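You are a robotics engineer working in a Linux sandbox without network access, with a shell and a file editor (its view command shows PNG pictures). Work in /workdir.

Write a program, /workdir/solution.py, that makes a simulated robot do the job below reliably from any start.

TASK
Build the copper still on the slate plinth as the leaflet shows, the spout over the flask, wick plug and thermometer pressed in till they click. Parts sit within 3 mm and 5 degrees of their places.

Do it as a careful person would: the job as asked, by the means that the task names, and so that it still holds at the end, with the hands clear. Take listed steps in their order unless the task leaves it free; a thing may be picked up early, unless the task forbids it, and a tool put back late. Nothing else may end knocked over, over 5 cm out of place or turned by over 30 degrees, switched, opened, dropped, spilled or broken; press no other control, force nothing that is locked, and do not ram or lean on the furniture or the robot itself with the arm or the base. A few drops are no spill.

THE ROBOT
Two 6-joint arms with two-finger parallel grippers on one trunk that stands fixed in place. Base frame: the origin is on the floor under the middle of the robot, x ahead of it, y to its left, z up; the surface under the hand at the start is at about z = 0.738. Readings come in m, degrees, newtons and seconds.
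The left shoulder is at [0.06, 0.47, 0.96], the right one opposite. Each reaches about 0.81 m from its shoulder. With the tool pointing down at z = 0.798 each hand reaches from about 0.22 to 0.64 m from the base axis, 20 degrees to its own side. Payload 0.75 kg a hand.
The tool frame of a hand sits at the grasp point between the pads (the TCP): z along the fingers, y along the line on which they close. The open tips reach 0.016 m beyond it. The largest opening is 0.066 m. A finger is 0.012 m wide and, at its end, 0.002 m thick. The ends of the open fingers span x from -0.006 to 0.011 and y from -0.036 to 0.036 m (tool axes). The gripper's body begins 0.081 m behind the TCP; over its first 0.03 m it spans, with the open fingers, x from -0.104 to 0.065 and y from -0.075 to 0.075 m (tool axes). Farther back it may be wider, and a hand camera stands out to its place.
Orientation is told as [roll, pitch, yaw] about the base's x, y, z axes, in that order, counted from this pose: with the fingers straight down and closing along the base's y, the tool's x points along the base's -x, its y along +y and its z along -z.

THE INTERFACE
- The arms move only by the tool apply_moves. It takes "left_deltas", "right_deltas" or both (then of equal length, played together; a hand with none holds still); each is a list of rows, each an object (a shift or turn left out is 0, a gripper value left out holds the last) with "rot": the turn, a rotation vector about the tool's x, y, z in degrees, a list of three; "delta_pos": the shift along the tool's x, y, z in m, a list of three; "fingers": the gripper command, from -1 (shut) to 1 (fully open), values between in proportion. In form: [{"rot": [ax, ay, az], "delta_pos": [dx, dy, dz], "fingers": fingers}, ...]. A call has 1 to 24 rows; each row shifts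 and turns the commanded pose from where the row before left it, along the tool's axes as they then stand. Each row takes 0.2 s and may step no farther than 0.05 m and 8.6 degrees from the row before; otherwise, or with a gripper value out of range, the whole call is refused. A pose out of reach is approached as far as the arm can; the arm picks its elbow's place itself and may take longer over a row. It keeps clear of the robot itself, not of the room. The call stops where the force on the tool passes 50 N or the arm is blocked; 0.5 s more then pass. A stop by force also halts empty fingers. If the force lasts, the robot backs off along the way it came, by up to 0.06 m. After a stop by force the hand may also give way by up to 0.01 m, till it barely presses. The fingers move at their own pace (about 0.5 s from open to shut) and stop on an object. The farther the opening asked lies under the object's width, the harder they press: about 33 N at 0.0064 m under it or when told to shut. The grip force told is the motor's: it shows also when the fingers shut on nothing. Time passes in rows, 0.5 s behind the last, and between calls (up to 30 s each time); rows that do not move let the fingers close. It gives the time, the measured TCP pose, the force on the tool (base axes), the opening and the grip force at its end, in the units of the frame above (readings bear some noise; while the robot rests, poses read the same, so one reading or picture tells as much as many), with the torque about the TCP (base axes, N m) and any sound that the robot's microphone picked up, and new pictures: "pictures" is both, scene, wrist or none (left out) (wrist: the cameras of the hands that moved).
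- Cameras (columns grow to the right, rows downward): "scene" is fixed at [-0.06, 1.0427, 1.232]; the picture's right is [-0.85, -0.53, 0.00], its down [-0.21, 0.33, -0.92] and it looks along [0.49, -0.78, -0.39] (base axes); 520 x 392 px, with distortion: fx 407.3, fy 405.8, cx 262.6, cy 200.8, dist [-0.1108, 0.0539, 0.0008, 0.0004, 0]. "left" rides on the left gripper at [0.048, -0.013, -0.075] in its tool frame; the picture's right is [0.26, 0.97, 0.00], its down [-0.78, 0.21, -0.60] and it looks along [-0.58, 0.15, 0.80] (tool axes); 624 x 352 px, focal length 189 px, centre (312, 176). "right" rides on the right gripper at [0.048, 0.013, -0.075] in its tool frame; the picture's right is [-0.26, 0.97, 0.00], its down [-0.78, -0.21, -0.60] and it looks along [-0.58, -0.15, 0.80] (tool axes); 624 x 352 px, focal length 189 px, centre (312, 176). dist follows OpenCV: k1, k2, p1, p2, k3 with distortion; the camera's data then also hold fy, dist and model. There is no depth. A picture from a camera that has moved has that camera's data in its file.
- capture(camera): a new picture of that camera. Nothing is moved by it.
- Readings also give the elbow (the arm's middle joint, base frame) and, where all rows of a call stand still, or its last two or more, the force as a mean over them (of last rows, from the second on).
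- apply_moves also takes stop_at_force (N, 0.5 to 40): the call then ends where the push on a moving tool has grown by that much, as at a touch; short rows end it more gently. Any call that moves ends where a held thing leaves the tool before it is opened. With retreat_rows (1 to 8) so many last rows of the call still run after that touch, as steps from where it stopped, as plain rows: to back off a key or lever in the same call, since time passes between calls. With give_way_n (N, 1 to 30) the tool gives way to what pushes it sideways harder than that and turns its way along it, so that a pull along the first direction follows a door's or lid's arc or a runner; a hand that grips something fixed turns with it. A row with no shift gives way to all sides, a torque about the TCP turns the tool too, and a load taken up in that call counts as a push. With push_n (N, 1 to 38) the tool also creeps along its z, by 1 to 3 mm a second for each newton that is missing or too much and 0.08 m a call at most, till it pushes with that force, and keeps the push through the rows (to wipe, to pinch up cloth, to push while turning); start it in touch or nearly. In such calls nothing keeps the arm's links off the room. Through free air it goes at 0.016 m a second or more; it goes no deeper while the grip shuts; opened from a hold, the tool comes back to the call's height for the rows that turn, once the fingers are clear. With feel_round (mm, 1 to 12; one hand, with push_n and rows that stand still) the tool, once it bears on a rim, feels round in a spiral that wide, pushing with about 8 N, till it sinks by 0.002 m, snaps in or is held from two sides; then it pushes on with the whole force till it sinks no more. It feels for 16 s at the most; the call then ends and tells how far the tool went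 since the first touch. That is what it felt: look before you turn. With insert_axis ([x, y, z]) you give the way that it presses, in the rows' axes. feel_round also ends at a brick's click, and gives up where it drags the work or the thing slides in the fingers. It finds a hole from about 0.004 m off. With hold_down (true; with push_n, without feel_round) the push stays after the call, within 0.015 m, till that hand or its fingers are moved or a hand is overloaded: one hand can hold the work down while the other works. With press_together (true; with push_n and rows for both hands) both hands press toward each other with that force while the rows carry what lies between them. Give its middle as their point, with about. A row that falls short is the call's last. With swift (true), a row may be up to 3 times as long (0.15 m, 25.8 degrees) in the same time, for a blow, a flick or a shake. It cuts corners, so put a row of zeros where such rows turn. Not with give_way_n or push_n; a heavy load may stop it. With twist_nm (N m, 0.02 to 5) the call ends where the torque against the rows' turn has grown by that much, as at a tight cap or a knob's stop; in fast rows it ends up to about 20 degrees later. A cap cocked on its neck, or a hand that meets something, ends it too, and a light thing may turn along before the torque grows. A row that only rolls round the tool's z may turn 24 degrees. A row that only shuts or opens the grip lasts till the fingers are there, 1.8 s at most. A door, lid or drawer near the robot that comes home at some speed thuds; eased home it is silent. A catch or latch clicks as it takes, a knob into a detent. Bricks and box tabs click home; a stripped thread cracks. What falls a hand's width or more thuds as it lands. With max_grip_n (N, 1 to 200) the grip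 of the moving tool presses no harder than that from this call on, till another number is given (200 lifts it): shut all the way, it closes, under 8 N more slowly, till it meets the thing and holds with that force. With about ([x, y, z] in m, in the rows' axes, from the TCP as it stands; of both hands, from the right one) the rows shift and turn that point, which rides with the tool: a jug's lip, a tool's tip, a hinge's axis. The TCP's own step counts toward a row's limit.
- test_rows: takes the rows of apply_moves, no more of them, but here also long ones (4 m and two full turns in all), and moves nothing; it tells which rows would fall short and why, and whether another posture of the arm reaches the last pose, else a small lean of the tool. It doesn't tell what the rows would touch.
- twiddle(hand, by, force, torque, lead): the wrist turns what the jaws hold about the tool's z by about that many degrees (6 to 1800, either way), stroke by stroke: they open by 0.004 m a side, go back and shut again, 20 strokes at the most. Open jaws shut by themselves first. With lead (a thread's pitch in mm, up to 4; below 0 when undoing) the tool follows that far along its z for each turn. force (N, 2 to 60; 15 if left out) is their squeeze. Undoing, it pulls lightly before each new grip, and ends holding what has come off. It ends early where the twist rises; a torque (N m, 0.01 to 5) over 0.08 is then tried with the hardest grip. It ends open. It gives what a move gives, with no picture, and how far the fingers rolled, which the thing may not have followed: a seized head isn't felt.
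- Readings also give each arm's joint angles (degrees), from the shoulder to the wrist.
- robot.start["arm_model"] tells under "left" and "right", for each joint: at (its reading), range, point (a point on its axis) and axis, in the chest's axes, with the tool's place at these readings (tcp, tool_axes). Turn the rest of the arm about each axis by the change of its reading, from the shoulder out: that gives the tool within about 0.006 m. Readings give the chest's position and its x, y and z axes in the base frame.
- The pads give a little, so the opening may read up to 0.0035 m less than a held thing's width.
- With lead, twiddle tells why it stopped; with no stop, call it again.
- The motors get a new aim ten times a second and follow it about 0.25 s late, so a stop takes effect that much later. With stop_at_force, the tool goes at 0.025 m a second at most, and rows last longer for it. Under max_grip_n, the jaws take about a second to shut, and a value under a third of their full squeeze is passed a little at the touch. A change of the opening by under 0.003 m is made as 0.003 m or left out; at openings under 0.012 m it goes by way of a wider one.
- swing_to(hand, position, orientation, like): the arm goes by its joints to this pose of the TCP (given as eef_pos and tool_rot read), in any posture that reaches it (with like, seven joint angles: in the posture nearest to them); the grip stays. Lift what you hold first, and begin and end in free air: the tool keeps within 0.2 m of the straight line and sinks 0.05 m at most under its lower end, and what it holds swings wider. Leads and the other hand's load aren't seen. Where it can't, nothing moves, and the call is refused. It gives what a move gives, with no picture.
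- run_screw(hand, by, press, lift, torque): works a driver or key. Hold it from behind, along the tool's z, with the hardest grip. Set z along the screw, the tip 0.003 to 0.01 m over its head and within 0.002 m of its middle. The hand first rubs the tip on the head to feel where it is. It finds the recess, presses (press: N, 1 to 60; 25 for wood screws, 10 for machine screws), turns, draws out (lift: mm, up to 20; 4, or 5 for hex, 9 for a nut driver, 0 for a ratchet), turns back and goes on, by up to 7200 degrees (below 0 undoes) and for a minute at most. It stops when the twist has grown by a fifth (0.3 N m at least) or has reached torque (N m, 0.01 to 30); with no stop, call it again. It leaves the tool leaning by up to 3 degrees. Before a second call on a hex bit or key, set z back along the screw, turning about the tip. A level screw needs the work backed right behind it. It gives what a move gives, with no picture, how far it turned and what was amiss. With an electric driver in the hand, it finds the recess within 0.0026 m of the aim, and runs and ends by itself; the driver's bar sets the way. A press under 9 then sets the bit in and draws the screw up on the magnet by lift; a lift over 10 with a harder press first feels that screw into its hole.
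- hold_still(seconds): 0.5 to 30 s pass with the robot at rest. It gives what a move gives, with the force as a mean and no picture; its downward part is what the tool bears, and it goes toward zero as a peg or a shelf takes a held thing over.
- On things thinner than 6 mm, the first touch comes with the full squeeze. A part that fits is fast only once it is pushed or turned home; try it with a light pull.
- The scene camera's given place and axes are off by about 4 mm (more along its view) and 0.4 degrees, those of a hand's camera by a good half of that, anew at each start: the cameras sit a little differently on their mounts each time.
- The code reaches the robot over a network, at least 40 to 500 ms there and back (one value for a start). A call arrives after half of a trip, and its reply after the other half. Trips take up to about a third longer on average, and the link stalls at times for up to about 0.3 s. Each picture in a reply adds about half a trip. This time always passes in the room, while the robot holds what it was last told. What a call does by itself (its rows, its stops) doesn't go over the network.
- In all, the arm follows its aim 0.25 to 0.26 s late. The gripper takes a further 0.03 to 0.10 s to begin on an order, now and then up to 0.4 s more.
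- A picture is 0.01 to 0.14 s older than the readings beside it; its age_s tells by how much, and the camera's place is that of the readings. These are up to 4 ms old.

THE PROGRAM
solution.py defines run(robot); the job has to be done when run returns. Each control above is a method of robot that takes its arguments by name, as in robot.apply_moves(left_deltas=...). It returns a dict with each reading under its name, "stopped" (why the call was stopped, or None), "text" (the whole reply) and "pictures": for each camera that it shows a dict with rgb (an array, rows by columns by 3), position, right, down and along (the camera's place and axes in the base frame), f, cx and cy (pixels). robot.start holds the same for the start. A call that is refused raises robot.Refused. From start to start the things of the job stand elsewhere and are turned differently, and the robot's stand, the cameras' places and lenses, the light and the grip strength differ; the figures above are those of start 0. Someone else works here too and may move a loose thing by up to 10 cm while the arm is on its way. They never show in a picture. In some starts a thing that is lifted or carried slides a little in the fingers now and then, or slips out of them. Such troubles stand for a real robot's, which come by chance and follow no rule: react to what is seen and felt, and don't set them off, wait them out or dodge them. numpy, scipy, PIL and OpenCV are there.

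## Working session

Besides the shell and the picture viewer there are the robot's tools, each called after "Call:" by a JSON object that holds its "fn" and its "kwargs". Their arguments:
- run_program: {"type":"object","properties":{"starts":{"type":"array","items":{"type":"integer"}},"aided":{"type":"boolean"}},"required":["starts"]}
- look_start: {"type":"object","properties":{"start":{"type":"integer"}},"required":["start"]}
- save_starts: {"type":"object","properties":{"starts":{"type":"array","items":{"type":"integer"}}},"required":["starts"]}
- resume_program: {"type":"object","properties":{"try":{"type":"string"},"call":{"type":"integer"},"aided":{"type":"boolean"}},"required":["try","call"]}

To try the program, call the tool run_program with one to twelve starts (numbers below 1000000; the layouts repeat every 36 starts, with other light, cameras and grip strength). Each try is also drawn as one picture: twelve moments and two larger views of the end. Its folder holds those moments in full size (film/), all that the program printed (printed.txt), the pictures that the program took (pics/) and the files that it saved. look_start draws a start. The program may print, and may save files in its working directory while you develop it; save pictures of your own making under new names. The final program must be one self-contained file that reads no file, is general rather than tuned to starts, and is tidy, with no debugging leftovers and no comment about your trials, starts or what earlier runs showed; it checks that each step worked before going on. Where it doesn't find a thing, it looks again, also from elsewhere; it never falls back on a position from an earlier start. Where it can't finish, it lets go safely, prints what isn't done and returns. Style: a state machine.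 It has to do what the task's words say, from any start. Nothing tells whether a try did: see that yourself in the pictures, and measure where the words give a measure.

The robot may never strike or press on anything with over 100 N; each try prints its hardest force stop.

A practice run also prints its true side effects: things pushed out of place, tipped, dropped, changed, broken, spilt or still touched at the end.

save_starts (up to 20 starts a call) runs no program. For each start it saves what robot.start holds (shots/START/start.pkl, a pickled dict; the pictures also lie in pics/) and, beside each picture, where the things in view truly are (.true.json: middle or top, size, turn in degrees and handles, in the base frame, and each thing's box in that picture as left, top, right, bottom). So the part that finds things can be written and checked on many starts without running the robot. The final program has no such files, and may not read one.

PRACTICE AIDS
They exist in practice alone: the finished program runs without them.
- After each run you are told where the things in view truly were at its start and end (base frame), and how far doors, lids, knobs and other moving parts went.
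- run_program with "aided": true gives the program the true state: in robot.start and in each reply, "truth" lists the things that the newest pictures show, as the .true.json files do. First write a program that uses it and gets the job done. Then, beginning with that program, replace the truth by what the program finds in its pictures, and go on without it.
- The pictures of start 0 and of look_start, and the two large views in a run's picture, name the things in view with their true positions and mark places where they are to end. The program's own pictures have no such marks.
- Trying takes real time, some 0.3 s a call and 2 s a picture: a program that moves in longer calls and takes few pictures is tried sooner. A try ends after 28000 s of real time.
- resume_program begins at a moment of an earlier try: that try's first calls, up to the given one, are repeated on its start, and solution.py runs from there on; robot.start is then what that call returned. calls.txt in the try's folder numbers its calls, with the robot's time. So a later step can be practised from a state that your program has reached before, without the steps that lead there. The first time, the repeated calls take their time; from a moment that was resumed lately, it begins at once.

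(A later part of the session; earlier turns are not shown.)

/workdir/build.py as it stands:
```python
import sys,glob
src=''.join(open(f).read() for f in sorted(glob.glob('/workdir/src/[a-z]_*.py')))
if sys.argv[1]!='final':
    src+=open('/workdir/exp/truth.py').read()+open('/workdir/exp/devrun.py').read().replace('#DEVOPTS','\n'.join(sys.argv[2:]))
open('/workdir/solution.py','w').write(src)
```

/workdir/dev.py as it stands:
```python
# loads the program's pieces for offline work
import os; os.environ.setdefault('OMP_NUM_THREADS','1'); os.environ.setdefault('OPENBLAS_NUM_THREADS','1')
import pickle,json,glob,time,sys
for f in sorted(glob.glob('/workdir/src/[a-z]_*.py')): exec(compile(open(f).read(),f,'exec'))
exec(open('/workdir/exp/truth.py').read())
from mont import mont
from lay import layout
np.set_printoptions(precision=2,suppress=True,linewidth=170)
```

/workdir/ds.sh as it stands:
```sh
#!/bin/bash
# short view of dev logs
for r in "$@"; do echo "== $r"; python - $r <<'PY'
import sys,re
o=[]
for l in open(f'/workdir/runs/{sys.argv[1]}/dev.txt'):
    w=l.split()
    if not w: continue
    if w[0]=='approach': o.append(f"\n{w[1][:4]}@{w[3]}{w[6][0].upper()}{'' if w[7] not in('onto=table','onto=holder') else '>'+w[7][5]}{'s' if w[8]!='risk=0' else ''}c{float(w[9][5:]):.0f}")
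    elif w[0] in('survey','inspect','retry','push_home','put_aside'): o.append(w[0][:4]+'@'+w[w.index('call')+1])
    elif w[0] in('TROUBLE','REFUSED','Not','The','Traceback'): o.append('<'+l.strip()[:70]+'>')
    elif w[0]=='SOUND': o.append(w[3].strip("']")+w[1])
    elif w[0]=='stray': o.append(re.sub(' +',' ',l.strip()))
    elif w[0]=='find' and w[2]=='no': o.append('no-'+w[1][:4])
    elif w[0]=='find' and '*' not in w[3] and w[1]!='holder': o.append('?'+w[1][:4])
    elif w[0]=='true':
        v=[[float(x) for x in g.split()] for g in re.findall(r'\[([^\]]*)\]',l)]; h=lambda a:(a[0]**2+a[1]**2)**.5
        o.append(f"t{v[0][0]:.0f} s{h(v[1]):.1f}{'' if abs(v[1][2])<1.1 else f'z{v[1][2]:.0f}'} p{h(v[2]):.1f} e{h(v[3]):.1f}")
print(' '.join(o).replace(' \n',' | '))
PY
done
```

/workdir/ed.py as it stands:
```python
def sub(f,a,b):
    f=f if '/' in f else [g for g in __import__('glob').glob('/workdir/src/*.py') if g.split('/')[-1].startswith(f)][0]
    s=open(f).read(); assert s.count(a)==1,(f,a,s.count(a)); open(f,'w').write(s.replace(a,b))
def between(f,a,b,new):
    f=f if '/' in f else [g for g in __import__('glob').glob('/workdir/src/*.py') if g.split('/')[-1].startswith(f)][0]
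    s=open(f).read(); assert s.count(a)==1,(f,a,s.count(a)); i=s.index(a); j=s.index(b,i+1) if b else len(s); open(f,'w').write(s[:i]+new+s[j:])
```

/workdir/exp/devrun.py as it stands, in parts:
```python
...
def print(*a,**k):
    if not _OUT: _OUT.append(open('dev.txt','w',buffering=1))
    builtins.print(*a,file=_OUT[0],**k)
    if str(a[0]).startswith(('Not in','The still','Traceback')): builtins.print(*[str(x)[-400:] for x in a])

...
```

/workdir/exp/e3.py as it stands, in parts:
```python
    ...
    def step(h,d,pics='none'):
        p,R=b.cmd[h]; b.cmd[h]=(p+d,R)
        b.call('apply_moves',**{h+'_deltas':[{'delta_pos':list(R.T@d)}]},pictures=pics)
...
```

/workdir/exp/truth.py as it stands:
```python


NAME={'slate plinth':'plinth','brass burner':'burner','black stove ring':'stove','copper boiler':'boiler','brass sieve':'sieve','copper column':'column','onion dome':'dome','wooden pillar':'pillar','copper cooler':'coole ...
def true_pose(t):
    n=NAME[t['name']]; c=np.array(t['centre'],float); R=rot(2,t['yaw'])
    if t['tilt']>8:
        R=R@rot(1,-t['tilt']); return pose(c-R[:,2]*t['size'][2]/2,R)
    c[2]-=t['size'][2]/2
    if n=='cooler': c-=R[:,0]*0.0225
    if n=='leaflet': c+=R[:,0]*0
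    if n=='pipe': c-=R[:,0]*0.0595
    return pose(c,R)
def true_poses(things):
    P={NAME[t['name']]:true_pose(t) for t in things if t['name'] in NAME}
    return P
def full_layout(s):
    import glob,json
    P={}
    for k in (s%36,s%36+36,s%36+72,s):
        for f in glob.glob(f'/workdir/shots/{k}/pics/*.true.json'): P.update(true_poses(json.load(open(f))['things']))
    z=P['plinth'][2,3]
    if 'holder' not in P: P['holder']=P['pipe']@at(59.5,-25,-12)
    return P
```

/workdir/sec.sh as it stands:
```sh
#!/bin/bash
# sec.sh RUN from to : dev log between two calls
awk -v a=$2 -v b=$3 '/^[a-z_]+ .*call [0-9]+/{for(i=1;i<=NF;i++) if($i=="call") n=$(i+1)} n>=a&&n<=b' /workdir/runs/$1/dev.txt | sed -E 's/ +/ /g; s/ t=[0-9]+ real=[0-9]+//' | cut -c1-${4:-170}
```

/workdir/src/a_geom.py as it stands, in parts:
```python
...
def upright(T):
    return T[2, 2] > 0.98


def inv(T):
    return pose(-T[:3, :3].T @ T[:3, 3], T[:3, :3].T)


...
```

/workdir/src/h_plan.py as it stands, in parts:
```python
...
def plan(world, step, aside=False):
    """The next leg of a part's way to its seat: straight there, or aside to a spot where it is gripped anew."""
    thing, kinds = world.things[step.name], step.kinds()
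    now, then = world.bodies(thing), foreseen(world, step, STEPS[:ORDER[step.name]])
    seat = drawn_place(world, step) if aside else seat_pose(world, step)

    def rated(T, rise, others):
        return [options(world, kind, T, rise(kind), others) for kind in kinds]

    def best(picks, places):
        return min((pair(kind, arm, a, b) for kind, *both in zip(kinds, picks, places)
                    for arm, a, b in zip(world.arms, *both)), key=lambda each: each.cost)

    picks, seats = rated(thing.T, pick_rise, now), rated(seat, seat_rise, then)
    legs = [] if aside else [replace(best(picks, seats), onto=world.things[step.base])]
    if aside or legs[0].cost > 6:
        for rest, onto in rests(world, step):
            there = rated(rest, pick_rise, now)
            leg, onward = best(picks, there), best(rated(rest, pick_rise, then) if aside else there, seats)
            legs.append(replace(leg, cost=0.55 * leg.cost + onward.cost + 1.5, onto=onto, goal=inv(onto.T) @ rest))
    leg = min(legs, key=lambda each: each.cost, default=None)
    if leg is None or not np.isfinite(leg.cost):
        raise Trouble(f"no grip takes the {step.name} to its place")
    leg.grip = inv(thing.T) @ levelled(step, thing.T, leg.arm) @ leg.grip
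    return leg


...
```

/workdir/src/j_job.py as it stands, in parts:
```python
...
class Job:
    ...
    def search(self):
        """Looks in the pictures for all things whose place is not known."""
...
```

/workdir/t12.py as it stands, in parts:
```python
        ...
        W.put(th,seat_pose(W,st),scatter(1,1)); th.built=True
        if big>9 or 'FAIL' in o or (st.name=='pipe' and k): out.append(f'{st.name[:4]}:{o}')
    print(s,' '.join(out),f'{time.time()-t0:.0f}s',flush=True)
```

View /workdir/v/o.png

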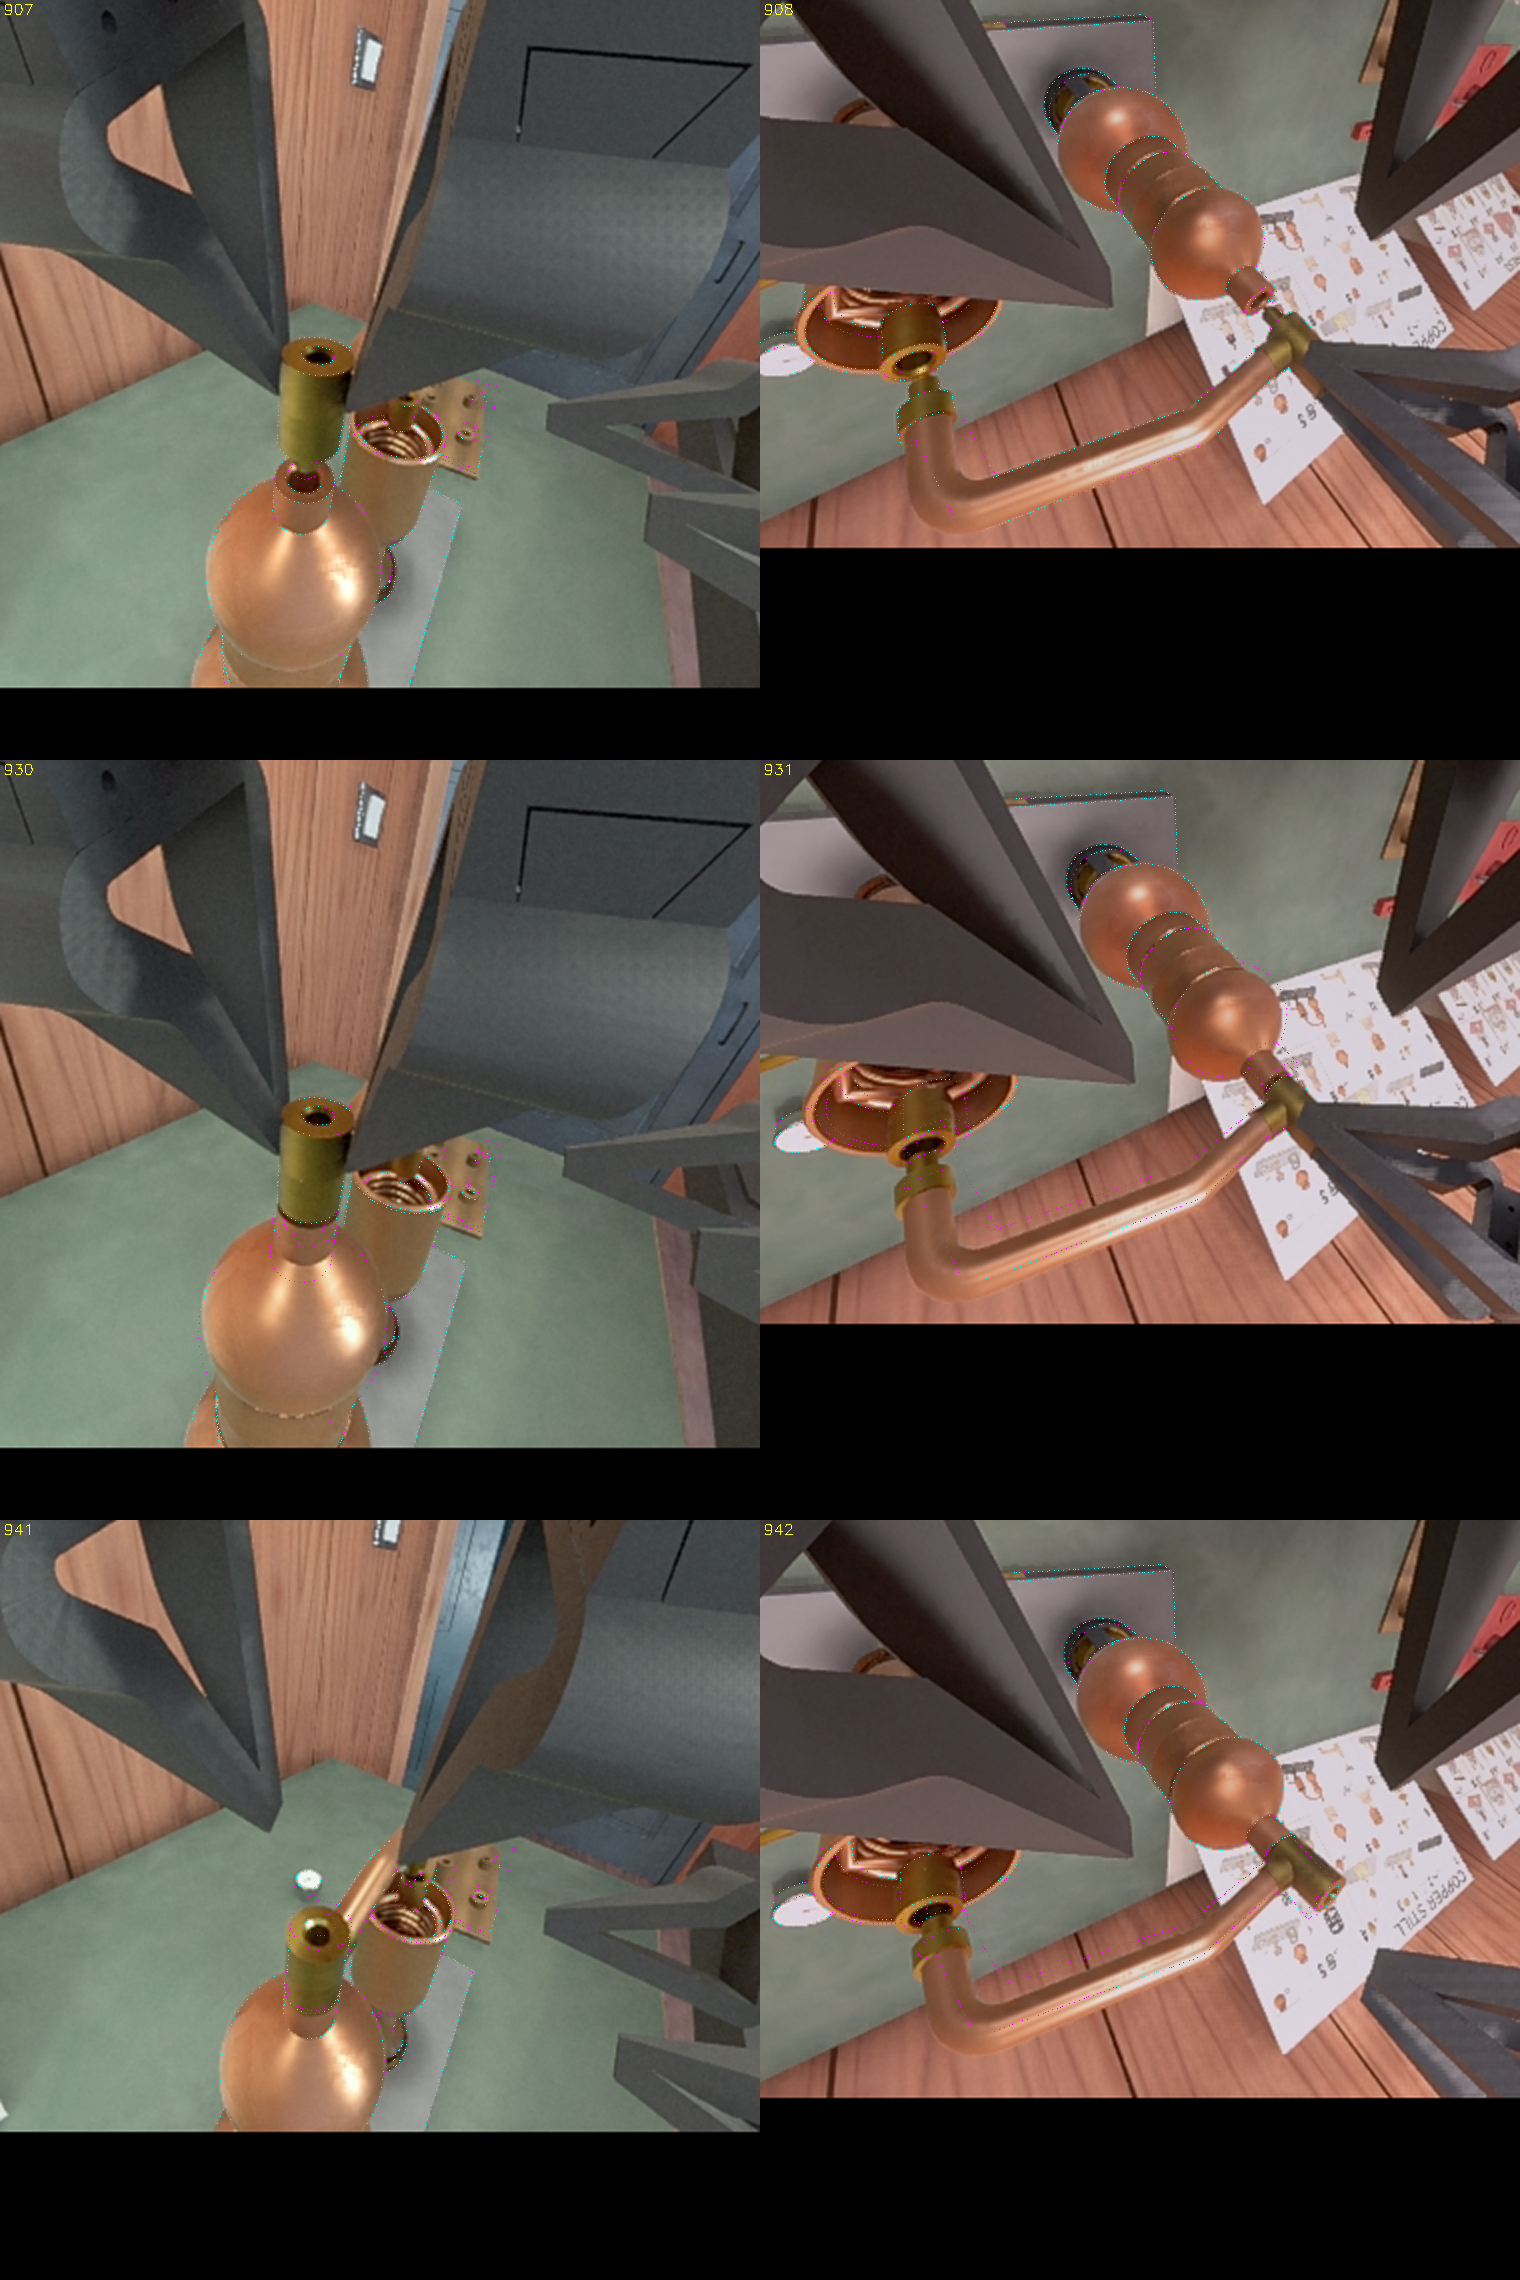

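```bash
cd /workdir && sed -i "s/if big>9 or 'FAIL' in o or (st.name=='pipe' and k): out.append(f'{st.name\[:4\]}:{o}')/if big>9 or 'FAIL' in o or st.name=='pipe': out.append(f'{st.name[:4]}:{o}'+(f'y{abs(leg.grip[1,1]):.1f}' if st.name=='pipe' else ''))/" t12.py && cat pall.sh && timeout 570 ./pall.sh t12.py | sed -E 's/TOW[^ ]*( [0-9]+ [0-9]+\]\[[0-9]+ [0-9]+ [^ ]*)?/T/g' | cut -c1-130
```

```text
#!/bin/bash
(python $1 $(seq 0 17) > o1.txt 2>&1 &  python $1 $(seq 18 35) > o2.txt 2>&1; wait); cat o1.txt o2.txt
0 pipe:R70(10)y0.9 33s
1 pipe:R24(4)y0.7 17s
2 T T burn:FAIL wick:Re179(11)R55(5) stov:FAIL pipe:R24(3)y0.3 29s
3 T T pipe:R24(3)y0.3 26s
4 pipe:R36(5)y0.9 24s
5 pipe:R55(6)y0.5 17s
6 T T pipe:R55(7)y0.7 57s
7 pipe:R24(5)y0.9 24s
8 pipe:R36(5)y0.9 17s
9 pipe:R-30(3)y0.5 24s
10 pipe:R-66(11)L-66(6)y0.0 29s
11 pipe:R24(3)y0.7 15s
12 pipe:R36(5)y0.7 21s
13 pipe:R36(5)y0.7 15s
14 pipe:R0(2)y0.0 22s
15 T pipe:R0(7)HR36(4)y0.5 27s
16 wick:R130(12)L55(6)R24(2) pipe:R36(4)y0.5 28s
17 T boil:FAIL colu:Ls55(11)R36(3) pipe:R0(7)HR-45(4)y0.3 41s
18 pipe:R24(4)y0.7 22s
19 T T wick:Re-174(11)R55(5) pipe:R12(2)y0.3 26s
20 T pipe:R12(3)y0.3 19s
21 T T T wick:R92(11)R55(8) pipe:R-56(7)y0.7 70s
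22 wick:R100(10)L46(5) pipe:R24(3)y0.0 23s
23 pipe:R55(7)y0.9 26s
24 wick:R-100(9)R-45(5) pipe:R36(4)y0.5 31s
25 pipe:R24(3)y0.3 21s
26 pipe:R24(3)y0.5 16s
27 pipe:R24(3)y0.3 16s
28 T pipe:R12(7)HR36(4)y0.5 37s
29 pipe:R24(3)y0.3 21s
30 [pill:ASIDE wick R-56(9)] pipe:R46(6)y0.9 25s
31 [dome:ASIDE ther L12(4)] pipe:R70(10)y0.9 39s
32 burn:L12(10)R46(8) wick:R92(13)L46(11) pipe:R-56(7)y0.7 49s
33 pipe:R-45(5)y0.0 20s
34 pipe:R46(6)y0.9 16s
35 pipe:R46(6)y0.7 19s
```

```bash
cd /workdir && cat > e.py <<'E'
from ed import *
sub('h_','''            legs.append(replace(leg, cost=0.55 * leg.cost + onward.cost + 1.5, onto=onto, goal=inv(onto.T) @ rest))''',
'''            detour = 0.55 * leg.cost + (7.0 if step.keyed and not upright(rest) else 1.5)
            legs.append(replace(leg, cost=detour + onward.cost, onto=onto, goal=inv(onto.T) @ rest))''')
E
python e.py; python t12.py 10; python build.py dev; du -sh runs; df -h . | tail -1
```

```text
10 pipe:R36(12)HR-66(8)y0.5 43s
6.3G	runs
/dev/vda        252G  8.0G   74G  10% /
```

Call:
{"fn": "run_program", "kwargs": {"starts": [75,78,79,77,93], "aided": true}}

```text
start 75: the program ran to its end; ended at 1500 s after 1017 calls; force stops 0; side effects: none; picture: runs/029_start75/film.png
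truly, at the start (base frame, m): slate plinth middle [0.627, -0.101, 0.748], turned 12.0 degrees; brass burner middle [0.564, 0.164, 0.749], turned 154.0 degrees; black stove ring middle [0.382, -0.036, 0.764], turned -109.0 degrees; copper boiler middle [0.486, 0.278, 0.775], turned 123.0 degrees; brass sieve middle [0.304, 0.08, 0.752], turned 146.0 degrees; copper column middle [0.443, 0.131, 0.76], turned -9.0 degrees; onion dome middle [0.325, 0.228, 0.767], turned 170.0 degrees; wooden pillar middle [0.378, -0.273, 0.776], turned -18.0 degrees; copper cooler middle [0.289, -0.425, 0.776], turned -119.0 degrees; cooling coil middle [0.387, -0.133, 0.782], turned 47.0 degrees; receiving flask middle [0.408, -0.371, 0.766], turned -174.0 degrees; swan neck pipe middle [0.569, -0.349, 0.788], turned -64.0 degrees; wick plug middle [0.55, -0.466, 0.752], turned 78.0 degrees; round thermometer middle [0.415, -0.486, 0.748], turned -60.0 degrees; pipe holder middle [0.546, -0.36, 0.768], turned -64.0 degrees; knurled spindle middle [0.433, 0.476, 0.785], turned -91.0 degrees
truly, at the end (base frame, m): slate plinth middle [0.593, -0.116, 0.748], turned -14.0 degrees; brass burner middle [0.511, -0.096, 0.769], turned 98.0 degrees; black stove ring middle [0.512, -0.097, 0.784], turned -125.0 degrees; copper boiler middle [0.512, -0.097, 0.845], turned 162.0 degrees; copper column middle [0.512, -0.097, 0.9], turned 39.0 degrees; onion dome middle [0.512, -0.097, 0.947], turned -126.0 degrees; wooden pillar middle [0.627, -0.125, 0.796], turned 63.0 degrees; copper cooler middle [0.649, -0.129, 0.87], turned -13.0 degrees; cooling coil middle [0.628, -0.124, 0.887], turned -20.0 degrees; receiving flask middle [0.698, -0.142, 0.786], turned 108.0 degrees; swan neck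 pipe middle [0.569, -0.11, 0.966], turned -13.0 degrees; round thermometer middle [0.512, -0.096, 1.008], turned 78.0 degrees; knurled spindle middle [0.433, 0.476, 0.785], turned -91.0 degrees; black hand wheel middle [0.348, 0.484, 0.751], turned -91.0 degrees; black thumb nut middle [0.349, 0.562, 0.752], turned -91.0 degrees; brass spacer middle [0.434, 0.551, 0.765], turned -91.0 degrees
The still is built.

start 78: the program ran to its end; ended at 1588 s after 998 calls; force stops 0; side effects: none; picture: runs/029_start78/film.png
truly, at the start (base frame, m): slate plinth middle [0.637, 0.095, 0.761], turned -4.0 degrees; brass burner middle [0.362, 0.433, 0.762], turned -60.0 degrees; black stove ring middle [0.351, 0.238, 0.777], turned -129.0 degrees; copper boiler middle [0.534, 0.32, 0.788], turned -14.0 degrees; brass sieve middle [0.318, 0.017, 0.765], turned 101.0 degrees; copper column middle [0.399, 0.126, 0.773], turned 67.0 degrees; onion dome middle [0.326, 0.351, 0.78], turned 104.0 degrees; wooden pillar middle [0.443, -0.188, 0.789], turned 169.0 degrees; copper cooler middle [0.325, -0.193, 0.789], turned -174.0 degrees; cooling coil middle [0.374, -0.362, 0.795], turned 104.0 degrees; receiving flask middle [0.344, -0.276, 0.779], turned -74.0 degrees; swan neck pipe middle [0.663, -0.232, 0.801], turned -74.0 degrees; wick plug middle [0.416, 0.038, 0.757], turned -64.0 degrees; round thermometer middle [0.645, -0.352, 0.761], turned 44.0 degrees; knurled spindle middle [0.411, 0.564, 0.798], turned -86.0 degrees; leaflet middle [0.698, 0.476, 0.881], turned -85.0 degrees
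truly, at the end (base frame, m): slate plinth middle [0.6, 0.108, 0.761], turned 21.0 degrees; brass burner middle [0.521, 0.077, 0.782], turned -180.0 degrees; black stove ring middle [0.521, 0.078, 0.797], turned -131.0 degrees; copper boiler middle [0.521, 0.078, 0.858], turned -37.0 degrees; copper column middle [0.521, 0.078, 0.913], turned 63.0 degrees; onion dome middle [0.522, 0.077, 0.96], turned 173.0 degrees; wooden pillar middle [0.632, 0.121, 0.809], turned -162.0 degrees; copper cooler middle [0.654, 0.129, 0.883], turned 20.0 degrees; cooling coil middle [0.633, 0.121, 0.9], turned 178.0 degrees; receiving flask middle [0.701, 0.147, 0.799], turned -43.0 degrees; swan neck pipe middle [0.577, 0.099, 0.979], turned 21.0 degrees; round thermometer middle [0.522, 0.078, 1.021], turned 46.0 degrees; knurled spindle middle [0.411, 0.564, 0.798], turned -86.0 degrees; black hand wheel middle [0.326, 0.565, 0.764], turned -86.0 degrees; peg board middle [0.361, 0.636, 0.774], turned -86.0 degrees; brass spacer middle [0.401, 0.709, 0.778], turned -86.0 degrees
The still is built.

start 79: the program ran to its end; ended at 1452 s after 975 calls; force stops 0; side effects: none; picture: runs/029_start79/film.png
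truly, at the start (base frame, m): slate plinth middle [0.494, 0.022, 0.759], turned 86.0 degrees; brass burner middle [0.342, 0.085, 0.759], turned -8.0 degrees; black stove ring middle [0.636, 0.022, 0.774], turned -132.0 degrees; copper boiler middle [0.593, 0.241, 0.785], turned 78.0 degrees; brass sieve middle [0.386, 0.278, 0.763], turned -62.0 degrees; copper column middle [0.577, 0.359, 0.77], turned -59.0 degrees; onion dome middle [0.345, 0.376, 0.777], turned -41.0 degrees; wooden pillar middle [0.325, -0.017, 0.786], turned 133.0 degrees; copper cooler middle [0.321, -0.421, 0.787], turned -16.0 degrees; cooling coil middle [0.38, -0.26, 0.792], turned 60.0 degrees; receiving flask middle [0.617, -0.466, 0.776], turned 133.0 degrees; swan neck pipe middle [0.507, -0.338, 0.798], turned -94.0 degrees; wick plug middle [0.637, -0.259, 0.755], turned -176.0 degrees; round thermometer middle [0.598, -0.198, 0.759], turned 49.0 degrees; pipe holder middle [0.482, -0.336, 0.778], turned -94.0 degrees; knurled spindle middle [0.508, 0.495, 0.796], turned -96.0 degrees
truly, at the end (base frame, m): slate plinth middle [0.494, 0.022, 0.759], turned 86.0 degrees; brass burner middle [0.488, -0.063, 0.779], turned -28.0 degrees; black stove ring middle [0.489, -0.062, 0.794], turned -117.0 degrees; copper boiler middle [0.49, -0.062, 0.855], turned 29.0 degrees; copper column middle [0.49, -0.062, 0.91], turned -149.0 degrees; onion dome middle [0.489, -0.062, 0.957], turned -170.0 degrees; wooden pillar middle [0.497, 0.058, 0.806], turned 154.0 degrees; copper cooler middle [0.498, 0.08, 0.881], turned 87.0 degrees; cooling coil middle [0.498, 0.058, 0.897], turned 146.0 degrees; receiving flask middle [0.503, 0.13, 0.796], turned -151.0 degrees; swan neck pipe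 middle [0.494, -0.002, 0.976], turned 86.0 degrees; round thermometer middle [0.49, -0.061, 1.018], turned 67.0 degrees; black hand wheel middle [0.424, 0.511, 0.761], turned -96.0 degrees; knurled spindle middle [0.508, 0.495, 0.796], turned -96.0 degrees; black thumb nut middle [0.432, 0.589, 0.762], turned -96.0 degrees; peg board middle [0.471, 0.575, 0.771], turned -96.0 degrees
truly, parts that move: light switch rocker turns from -7 (shut) to 7 (open) degrees: 7 at the start, 7 to 7 on the way, 7 at the end
The still is built.

start 77: the program ran to its end; ended at 1347 s after 831 calls; force stops 0; side effects: none; picture: runs/029_start77/film.png
truly, at the start (base frame, m): slate plinth middle [0.516, -0.037, 0.762], turned -97.0 degrees; brass burner middle [0.357, 0.086, 0.762], turned -143.0 degrees; black stove ring middle [0.365, 0.232, 0.777], turned -30.0 degrees; copper boiler middle [0.518, 0.4, 0.788], turned -162.0 degrees; brass sieve middle [0.311, -0.05, 0.766], turned -84.0 degrees; copper column middle [0.287, 0.323, 0.773], turned -7.0 degrees; onion dome middle [0.347, 0.438, 0.78], turned 0.0 degrees; wooden pillar middle [0.261, -0.244, 0.789], turned 154.0 degrees; copper cooler middle [0.223, -0.357, 0.79], turned -93.0 degrees; cooling coil middle [0.394, -0.031, 0.795], turned -95.0 degrees; receiving flask middle [0.318, -0.326, 0.78], turned -164.0 degrees; swan neck pipe middle [0.457, -0.341, 0.801], turned -96.0 degrees; wick plug middle [0.585, -0.325, 0.758], turned 116.0 degrees; round thermometer middle [0.347, -0.452, 0.764], turned 171.0 degrees; knurled spindle middle [0.377, 0.532, 0.799], turned -91.0 degrees; leaflet middle [0.684, 0.387, 0.881], turned -91.0 degrees
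truly, at the end (base frame, m): slate plinth middle [0.516, -0.037, 0.762], turned -97.0 degrees; brass burner middle [0.526, 0.046, 0.782], turned -126.0 degrees; black stove ring middle [0.526, 0.047, 0.797], turned 16.0 degrees; copper boiler middle [0.526, 0.047, 0.858], turned 172.0 degrees; copper column middle [0.526, 0.048, 0.913], turned 78.0 degrees; onion dome middle [0.526, 0.048, 0.96], turned -149.0 degrees; wooden pillar middle [0.512, -0.072, 0.809], turned 146.0 degrees; copper cooler middle [0.51, -0.094, 0.884], turned -97.0 degrees; cooling coil middle [0.513, -0.071, 0.901], turned -94.0 degrees; receiving flask middle [0.503, -0.144, 0.8], turned -157.0 degrees; swan neck pipe middle [0.52, -0.011, 0.979], turned -96.0 degrees; round thermometer middle [0.526, 0.048, 1.021], turned 22.0 degrees; knurled spindle middle [0.377, 0.532, 0.799], turned -91.0 degrees; black hand wheel middle [0.292, 0.54, 0.764], turned -91.0 degrees; brass spacer middle [0.378, 0.607, 0.779], turned -91.0 degrees; peg board middle [0.334, 0.607, 0.774], turned -91.0 degrees
truly, parts that move: light switch rocker turns from -7 (shut) to 7 (open) degrees: 7 at the start, 7 to 7 on the way, 7 at the end
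The still is built.

start 93: the program ran to its end; ended at 797 s after 511 calls; force stops 0; side effects: none; picture: runs/029_start93/film.png
truly, at the start (base frame, m): slate plinth middle [0.632, -0.08, 0.754], turned -157.0 degrees; brass burner middle [0.276, 0.138, 0.755], turned -159.0 degrees; black stove ring middle [0.364, 0.069, 0.77], turned 76.0 degrees; copper boiler middle [0.516, 0.304, 0.781], turned 16.0 degrees; brass sieve middle [0.389, 0.286, 0.758], turned -45.0 degrees; copper column middle [0.304, -0.131, 0.766], turned -170.0 degrees; onion dome middle [0.296, 0.318, 0.773], turned 106.0 degrees; wooden pillar middle [0.282, -0.262, 0.782], turned -172.0 degrees; copper cooler middle [0.307, -0.487, 0.782], turned -119.0 degrees; cooling coil middle [0.368, -0.275, 0.788], turned -27.0 degrees; receiving flask middle [0.68, -0.398, 0.772], turned 36.0 degrees; swan neck pipe middle [0.506, -0.432, 0.794], turned -101.0 degrees; wick plug middle [0.422, -0.054, 0.75], turned 160.0 degrees; round thermometer middle [0.356, -0.39, 0.754], turned -57.0 degrees; knurled spindle middle [0.414, 0.417, 0.791], turned -92.0 degrees; black hand wheel middle [0.329, 0.427, 0.757], turned -92.0 degrees
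truly, at the end (base frame, m): slate plinth middle [0.597, -0.097, 0.754], turned -163.0 degrees; brass burner middle [0.678, -0.072, 0.775], turned 128.0 degrees; black stove ring middle [0.364, 0.069, 0.77], turned 76.0 degrees; copper boiler middle [0.516, 0.304, 0.781], turned 16.0 degrees; brass sieve middle [0.389, 0.286, 0.758], turned -45.0 degrees; copper column middle [0.304, -0.131, 0.766], turned -170.0 degrees; onion dome middle [0.296, 0.318, 0.773], turned 106.0 degrees; wooden pillar middle [0.563, -0.108, 0.802], turned 61.0 degrees; copper cooler middle [0.307, -0.487, 0.782], turned -119.0 degrees; cooling coil middle [0.368, -0.275, 0.788], turned -27.0 degrees; receiving flask middle [0.494, -0.128, 0.792], turned 68.0 degrees; swan neck pipe middle [0.506, -0.432, 0.794], turned -101.0 degrees; wick plug middle [0.422, -0.054, 0.75], turned 160.0 degrees; round thermometer middle [0.356, -0.39, 0.754], turned -57.0 degrees; knurled spindle middle [0.414, 0.417, 0.791], turned -92.0 degrees; black thumb nut middle [0.331, 0.505, 0.758], turned -92.0 degrees
Not in place: wick, stove, boiler, sieve, column, dome, cooler, coil, pipe, thermometer
```

```bash
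cd /workdir; ./ds.sh 029_start75 029_start78 029_start79 029_start77 029_start93
```

```text
== 029_start75
surv@8 no-cool no-hold no-pipe no-ther no-wick no-wick no-wick insp@52 | plin@58R>tc5 | plin@91R>tc1 | burn@117L>tc3 | burn@154Rc1 t0 s0.7 p0.7 e0.3 | flas@210Rc5 t0 s0.3 p0.3 e0.5 | pill@263Rc2 t0 s0.5 p0.5 e0.2 | wick@310Rc5 snap355 t0 s0.0 p0.7 e0.2 | stov@363Rc2 t0 s1.2 p1.2 e0.3 | boil@426Lc4 t0 s0.0 p2.2 e1.5 | siev@476Rc1 t0 s1.0 p0.7 e0.4 | colu@530Lc4 t0 s0.0 p2.2 e1.8 | dome@589Lc4 t0 s1.0 p2.2 e1.8 | cool@645Rc5 <TROUBLE 664 lift the right arm fell short (stopped in row 6 (right han> surv@667 | cool@713Rc5 t0 s0.1 p0.5 e0.1 | coil@753Rc3 t0 s1.3 p2.6 e1.1 | pipe@821Rc3 retr@863 retr@882 retr@900 retr@914 retr@926 t0 s1.0 p1.3 e1.2 | ther@956Rc2 snap999 t0 s1.1 p1.6 e2.1 <The still is built.>
== 029_start78
surv@8 no-flas no-ther no-wick no-wick no-wick insp@52 | plin@59L>tc2 | plin@85L>tc4 | burn@113Lc2 t0 s0.6 p0.6 e1.0 | flas@162R>tc5 | flas@192Lc3 t0 s0.4 p0.4 e0.8 | pill@244R>tc4 | pill@272Lc2 t0 s0.9 p0.9 e0.3 | wick@322Lc6 t3 s0.0z3 p0.8 e0.1 push@377 snap397 t0 s0.0 p0.6 e0.2 | stov@404Lc3 t0 s0.9 p0.9 e0.4 | boil@461Lc2 t0 s1.0 p0.6 e0.2 | siev@509Lc2 t0 s1.4 p2.0 e1.7 | colu@561Lc2 t0 s1.0 p0.8 e0.3 | dome@608Lc2 t0 s0.0 p0.6 e0.5 | cool@650R>tc7 | cool@677Lc4 t0 s0.9 p0.7 e0.2 | coil@736R>tc5 | coil@764Lc3 t0 s1.3 p1.6 e0.9 | pipe@818Rc7 t0 s1.3 p2.8 e2.2 | pipe@881Lc3 t0 s0.9 p1.2 e1.0 | ther@942Rc5 snap985 t1 s0.6 p1.4 e1.1 <The still is built.>
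== 029_start79
surv@8 no-wick no-wick insp@52 | burn@60Rc2 t0 s0.8 p0.8 e0.4 | flas@106R>tc3 | flas@146Lc1 t0 s1.5 p1.5 e0.9 | pill@208Lc1 <TROUBLE 214 approach the pillar is not where it was> surv@215 | pill@259Lc1 t0 s0.6 p0.6 e0.4 | wick@313R>tc8 stray wick [ 0.9 1.4 -3.5] 1 | wick@353Lc5 snap404 t1 s0.0 p0.2 e0.6 | stov@412Lc6 t0 s1.3 p1.3 e0.7 | boil@463Lc3 t0 s1.4 p1.3 e0.1 | siev@516Lc3 t0 s1.0 p0.8 e0.3 | colu@569Lc3 t0 s1.0 p0.9 e1.0 | dome@625Lc3 t0 s1.0 p2.3 e2.5 | dome@681Rc2 t0 s0.0 p2.1 e1.5 | cool@739Rc5 t0 s0.6 p1.8 e0.8 | coil@792Rc3 t0 s1.3 p1.9 e2.1 | pipe@861Rc5 t0 s0.4 p0.9 e2.1 | ther@920Rc1 snap963 t0 s0.4 p2.6 e2.0 <The still is built.>
== 029_start77
surv@8 no-ther no-wick no-ther no-wick insp@52 no-ther no-ther insp@59 | burn@68Lc2 t0 s1.4 p1.4 e0.1 | flas@109Rc1 t0 s0.2 p0.2 e0.2 | pill@152Rc1 retr@191 t0 s0.4 p0.4 e0.4 | wick@220Rc6 retr@263 snap283 stray wick [0.8 0.3 1.1] 7 t7 s2.0 p2.7 e0.1 | stov@293Lc3 t0 s1.4 p1.4 e0.6 | boil@342Lc2 t0 s1.0 p1.5 e1.0 | siev@389Lc2 t0 s1.0 p1.4 e0.9 | colu@445Lc2 t0 s1.0 p0.8 e0.5 | dome@494Lc3 t0 s0.0 p0.5 e0.1 | cool@552Rc5 t0 s1.2 p1.4 e0.9 | coil@616Rc1 retr@666 t0 s0.7 p1.5 e0.8 | pipe@709Rc6 t0 s0.8 p1.1 e1.2 | ther@773Rc3 snap820 t0 s0.3 p0.7 e0.6 <The still is built.>
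== 029_start93
surv@8 no-boil no-dome no-siev no-wick no-wick no-wick insp@52 | plin@59R>tc2 | plin@85R>tc1 | plin@112R>tc2 | plin@135R>tc1 | plin@161R>tc2 | burn@184L>tc11 | burn@212Rc9 t0 s0.3 p0.3 e0.6 | flas@264Rc1 t0 s0.6 p0.6 e0.4 | pill@319Rc2 t0 s0.9 p0.9 e0.9 <TROUBLE 375 choose no grip takes the wick to its place> surv@375 <TROUBLE 423 choose no grip takes the wick to its place> surv@423 <TROUBLE 467 choose no grip takes the wick to its place> surv@467 <TROUBLE 511 choose no grip takes the wick to its place> <Not in place: wick, stove, boiler, sieve, column, dome, cooler, coil, >
```

```bash
cd /workdir && ./sec.sh 029_start77 220 293 200 | grep -v "^ travel\|^choose\|^check\|^release"; cat tr.py | head -20; python tr.py 029_start77 wick 283 400 | tail -8
```

```text
approach wick call 220 right onto=burner risk=0 cost=5.7 q=[ 2. 61. 54. 35. 78. 52.]
 look 224 r 0.2s wick(0.53,81,3) wick(0.3,60,3) | err vs plin [-1. -0.7 0.4] tilt 90.1/[90]
grasp wick call 224
 look 226 r 0.2s wick(0.58,101,1) | err vs plin [-1.1 -0.6 0.4] tilt 90.2/[90]
 settle 0x [ 0.5 -0.2 0.3] [ 0.1 0.3 -0. ]
 settle 4x [ 0.5 0.7 -0.7] [ 0.6 0.1 -0.1]
lift wick call 232
 look 234 r 0.2s pipe(0.29,95,1) wick(0.53,83,0) wick(0.54,84,0) | err vs plin [-16.7 2.7 -0.1] tilt 90.0/[90]
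carry wick call 234
 look 237 r 0.2s burn(0.66,221,1) wick(0.56,82,1) wick(0.59,82,1) | err vs burn [-1.7 -1.1 0.9] tilt 0.4/[0]
align wick call 237
 look 240 l 0.1s burn(0.41,126,2) | err vs burn [-1.6 -1.3 0.9] tilt 0.4/[0]
 settle 2x [-0.8 0.9 2.2] [ 0.2 -0.2 0.2]
 look 244 r 0.2s burn(0.6,228,3) wick(0.57,82,0) wick(0.61,79,1) | err vs burn [-0.5 -0.7 0.7] tilt 0.1/[0]
 look 245 l 0.1s burn(0.41,117,2) | err vs burn [-0.5 -0.7 0.7] tilt 0.1/[0]
insert wick call 245
 look 248 r 0.2s burn(0.58,194,7) wick(0.55,79,1) wick(0.54,81,0) | err vs burn [-1. 0.4 -0.1] tilt 0.6/[1]
 look 249 l 0.1s burn(0.42,91,0) | err vs burn [-1. 0.4 -0.1] tilt 0.6/[1]
 settle 4x [-0.4 0.1 -0.3] [ 0.3 -0.2 0.3]
 sink 258 True 0.9,0.7,12.3(F-2.1) -0.5,0.1,8.0(o-0.08 F0.4) -0.3,0.1,7.6(o0.10 F2.9) -0.2,0.2,7.4(o0.32 F3.6) -0.0,0.4,6.8(o0.42 F4.8) 0.0,0.5,6.4(o0.57 F7.1)
press wick call 258
 push 259 at [0.3 0.8 6.2] F 9.6 10.7
 push 260 at [0.2 0.7 5.8] F 10.9 10.9
 look 262 r 0.2s burn(0.58,197,4) wick(0.55,60,0) wick(0.6,61,1) | err vs burn [ 0.2 -0.8 0.7] tilt 1.4/[2]
 look 263 l 0.1s burn(0.46,83,0) | err vs burn [ 0.3 -0.8 0.7] tilt 1.4/[2]
retry wick call 263
 look 265 r 0.2s burn(0.59,233,0) wick(0.58,82,0) wick(0.6,83,1) | err vs burn [-0.6 -0.4 0. ] tilt 0.1/[1]
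 look 266 l 0.1s burn(0.36,117,2) | err vs burn [-0.6 -0.4 0.1] tilt 0.1/[1]
insert wick call 266
 look 269 r 0.2s burn(0.59,223,1) wick(0.56,78,0) wick(0.57,78,0) | err vs burn [-0.9 0.4 0.7] tilt 0.2/[1]
 look 270 l 0.1s burn(0.39,110,1) | err vs burn [-0.8 0.4 0.7] tilt 0.2/[1]
 settle 1x [-0.1 0.6 1.1] [ 0.3 -0.3 0.1]
 sink 274 True 0.2,-0.2,10.9(F-1.6) 0.1,-0.4,9.7(o0.12 F1.7) -0.6,-0.7,8.0(o0.26 F2.3) -0.6,-0.7,7.5(o0.46 F4.7)
press wick call 274
 push 275 at [-0.7 -0.7 6.7] F 7.5 7.6
 push 276 at [-0.4 -0.7 6. ] F 11.5 11.3
 push 277 at [-0.5 -0.6 5.6] F 15.4 16.0
 push 278 at [-0.4 -0.5 5.5] F 16.4 15.9
 push 279 at [-0.5 -0.5 5.3] F 18.7 18.6
 push 280 at [-0.6 -0.4 4.5] F 20.6 19.4
 push 281 at [-0.8 -0.4 3.4] F 24.6 22.8
 push 282 at [-1.4 -0.5 2.7] F 23.9 22.5
 SOUND 283 ['heard: snap']
 push 283 at [-3.1 -1.4 -0.9] F 25.5 22.9
 push 284 at [-3.4 -1.6 -1.1] F 28.4 27.2
 push 285 at [-3.4 -1.5 -1.3] F 32.0 32.2
 push 286 at [-3.2 -1. -2.2] F 33.4 34.2
 look 290 r 0.1s burn(0.62,178,1) wick(0.47,124,9) | err vs burn [ 2. -0.1 -1.5] tilt 0.3/[7]
 look 291 l 0.1s burn(0.46,92,2) wick(0.26,75,4) | err vs burn [ 2. -0.1 -1.5] tilt 0.4/[7]
 stray wick [0.8 0.3 1.1] 7
 true seat wick [7] [ 0.2 -2. 1. ] pl [ 1.6 -2.2 0.5] est [ 0.1 0. -0.2]
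 look 292 r 0.1s burn(0.63,176,1) wick(0.58,119,0) | err vs burn [ 3. 0.3 -0.5] tilt 7.8/[7]
 look 293 l 0.1s burn(0.44,90,2) wick(0.45,65,1) | err vs burn [ 1.9 0. -0.1] tilt 7.7/[7]
approach stove call 293 left onto=plinth risk=0 cost=3.4 q=[-24. 33. 101. -29. 65. -45.]
 look 299 l 0.2s stov(0.63,502,1) stov(0.64,507,0) plin(0.28,82,9) | err vs plin [0.6 1.5 0.3] tilt 0.2/[0]
import pickle,sys
L=pickle.load(open(f'runs/{sys.argv[1]}/log.pkl','rb')); last=None
for n,name,k,r in L:
    t={x['name']:x for x in r.get('truth') or []}
    w=[v for a,v in t.items() if sys.argv[2] in a]
    if w and int(sys.argv[3])<=n<=int(sys.argv[4]):
        w=w[0]; s=(w['centre'],w['tilt'])
        if s!=last: print(n,*[round(c*1e3) for c in s[0]],'t',s[1],end=' | ')
        last=s
print()
283 524 46 803 t 8 | 285 524 46 802 t 8 | 286 524 46 802 t 7 | 381 524 46 802 t 6 | 
```

```bash
cd /workdir && cat > z.py <<'E'
import pickle,glob,sys,numpy as np
for f in sorted(glob.glob('runs/02[3-9]*/log.pkl')):
    L=pickle.load(open(f,'rb')); sn=[n for n,_,k,r in L if 'snap' in str(r.get('heard'))]
    if not sn: continue
    o=[];last=None;b=None
    for n,name,k,r in L:
        t={x['name']:x for x in r.get('truth') or []}
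        b=t.get('brass burner',b)
        if 'wick plug' in t and n>=sn[0]-2 and b:
            w=t['wick plug']; d=np.round((np.array(w['centre'])-b['centre'])*1e3).astype(int); s=f"{d[0]},{d[1]},{d[2]}t{w['tilt']}"
            if s!=last: o.append(f'{n-sn[0]}:{s}')
            last=s
    print(f[5:17],*o[:9])
E
python z.py; ls runs/029_start77/ck | grep "ck_29"
```

```text
023_start53/ -2:0,1,23t2 0:0,0,19t2 3:0,0,19t0
023_start57/ -2:0,0,21t3 -1:0,-1,22t3 0:0,-1,20t5 1:0,0,19t3 2:0,0,19t1 7:0,0,19t0 8:0,0,19t1 9:1,0,19t0 10:0,0,19t0
023_start64/ -2:0,0,23t1 0:0,0,19t1 4:0,0,20t1 5:0,0,19t0
023_start67/ -2:1,-1,23t8 -1:1,-1,22t8 0:0,-1,19t2 2:0,-1,19t1 4:0,0,19t1
024_start37/ -2:0,1,21t3 0:0,1,20t3 6:0,0,20t3 7:1,1,20t4
024_start38/ -2:1,1,20t4 0:0,0,20t0 5:0,0,19t0 9:-1,0,19t0 10:0,0,19t0
024_start40/ -2:0,0,23t1 -1:0,0,21t1 0:0,0,20t1 2:0,0,20t0 3:0,0,20t1 460:0,0,20t0
024_start41/ -2:0,0,24t1 -1:0,0,21t1 0:0,0,19t1 1:0,0,19t0 8:0,0,20t0 57:1,0,20t0
025_start72/ -2:1,-1,22t4 0:0,0,20t2 2:1,0,19t0 4:0,0,19t0
025_start73/ -2:0,1,23t2 -1:0,1,23t3 0:0,1,20t3 1:0,1,20t2 2:0,1,20t3 3:0,0,20t2 4:0,1,20t3 5:0,0,20t1
025_start75/ -2:0,1,23t1 -1:0,0,23t1 0:0,0,20t1 3:0,0,20t2
025_start78/ -2:0,-1,20t1 0:0,0,20t1 1:0,1,19t3 3:0,0,19t1 4:0,0,19t0
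025_start79/ -2:0,0,23t0 0:0,0,20t1
029_start75/ -2:0,0,23t0 -1:0,1,23t0 0:0,0,20t0 2:0,0,19t0
029_start77/ -2:0,0,23t1 -1:-1,0,23t1 0:-1,0,21t8 2:-1,0,20t8 3:-1,0,20t7 4:-2,0,19t7 5:-2,0,20t7 98:-2,0,20t6 200:-1,0,20t6
029_start78/ -2:0,1,21t8 -1:0,1,20t9 0:0,0,19t1 1:0,0,19t0
029_start79/ -2:-1,0,23t1 0:0,0,20t2 5:0,0,20t1
ck_293_approach.pkl
ck_293_choose.pkl
ck_299_grasp.pkl
```

```bash
cd /workdir && cat > z.py <<'E'
import glob,re
for f in sorted(glob.glob('runs/02[3-9]*/dev.txt')):
    P=[];sn=False;o=[]
    for l in open(f):
        w=l.split()
        if not w: continue
        if w[0] in('press','push_home'): P=[];sn=False;st=w[0][:4]+' '+w[1][:4]
        if w[0]=='push': P.append([float(x) for x in re.search(r'\[([^\]]*)\]',l).group(1).split()])
        if w[0]=='SOUND' and 'snap' in l: sn=True
        if w[0]=='true' and sn and P:
            o.append(f"{st} end {(P[-1][0]**2+P[-1][1]**2)**.5:.1f} z{P[-1][2]:.1f} tilt {w[3]}"); sn=False
    print(f[5:16],' | '.join(o))
E
python z.py
```

```text
023_start38 
023_start53 pres wick end 1.5 z-1.1 tilt [0]
023_start57 
023_start64 pres wick end 1.8 z-0.0 tilt [0] | pres ther end 0.6 z1.4 tilt [0]
023_start67 pres wick end 1.0 z-3.1 tilt [1] | pres ther end 1.2 z-0.4 tilt [0]
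024_start37 pres wick end 1.0 z-0.0 tilt [4]
024_start38 push wick end 0.4 z-1.3 tilt [0]
024_start40 pres wick end 0.5 z0.5 tilt [1] | pres ther end 3.4 z0.0 tilt [0]
024_start41 pres wick end 1.1 z-1.1 tilt [0]
024_start57 
025_start72 pres wick end 0.5 z-1.2 tilt [0]
025_start73 pres wick end 1.8 z-0.2 tilt [1] | pres ther end 1.2 z-5.0 tilt [0]
025_start75 pres wick end 1.8 z0.9 tilt [2]
025_start78 push wick end 0.4 z-2.2 tilt [0]
025_start79 pres wick end 0.2 z-1.2 tilt [1]
029_start75 pres wick end 1.1 z0.6 tilt [0] | pres ther end 0.6 z0.7 tilt [0]
029_start77 pres wick end 3.4 z-2.2 tilt [7] | pres ther end 1.6 z-1.6 tilt [0]
029_start78 push wick end 0.4 z-3.8 tilt [0] | pres ther end 1.4 z0.4 tilt [1]
029_start79 pres wick end 1.1 z-0.7 tilt [1] | pres ther end 1.5 z-0.6 tilt [0]
029_start93 
```

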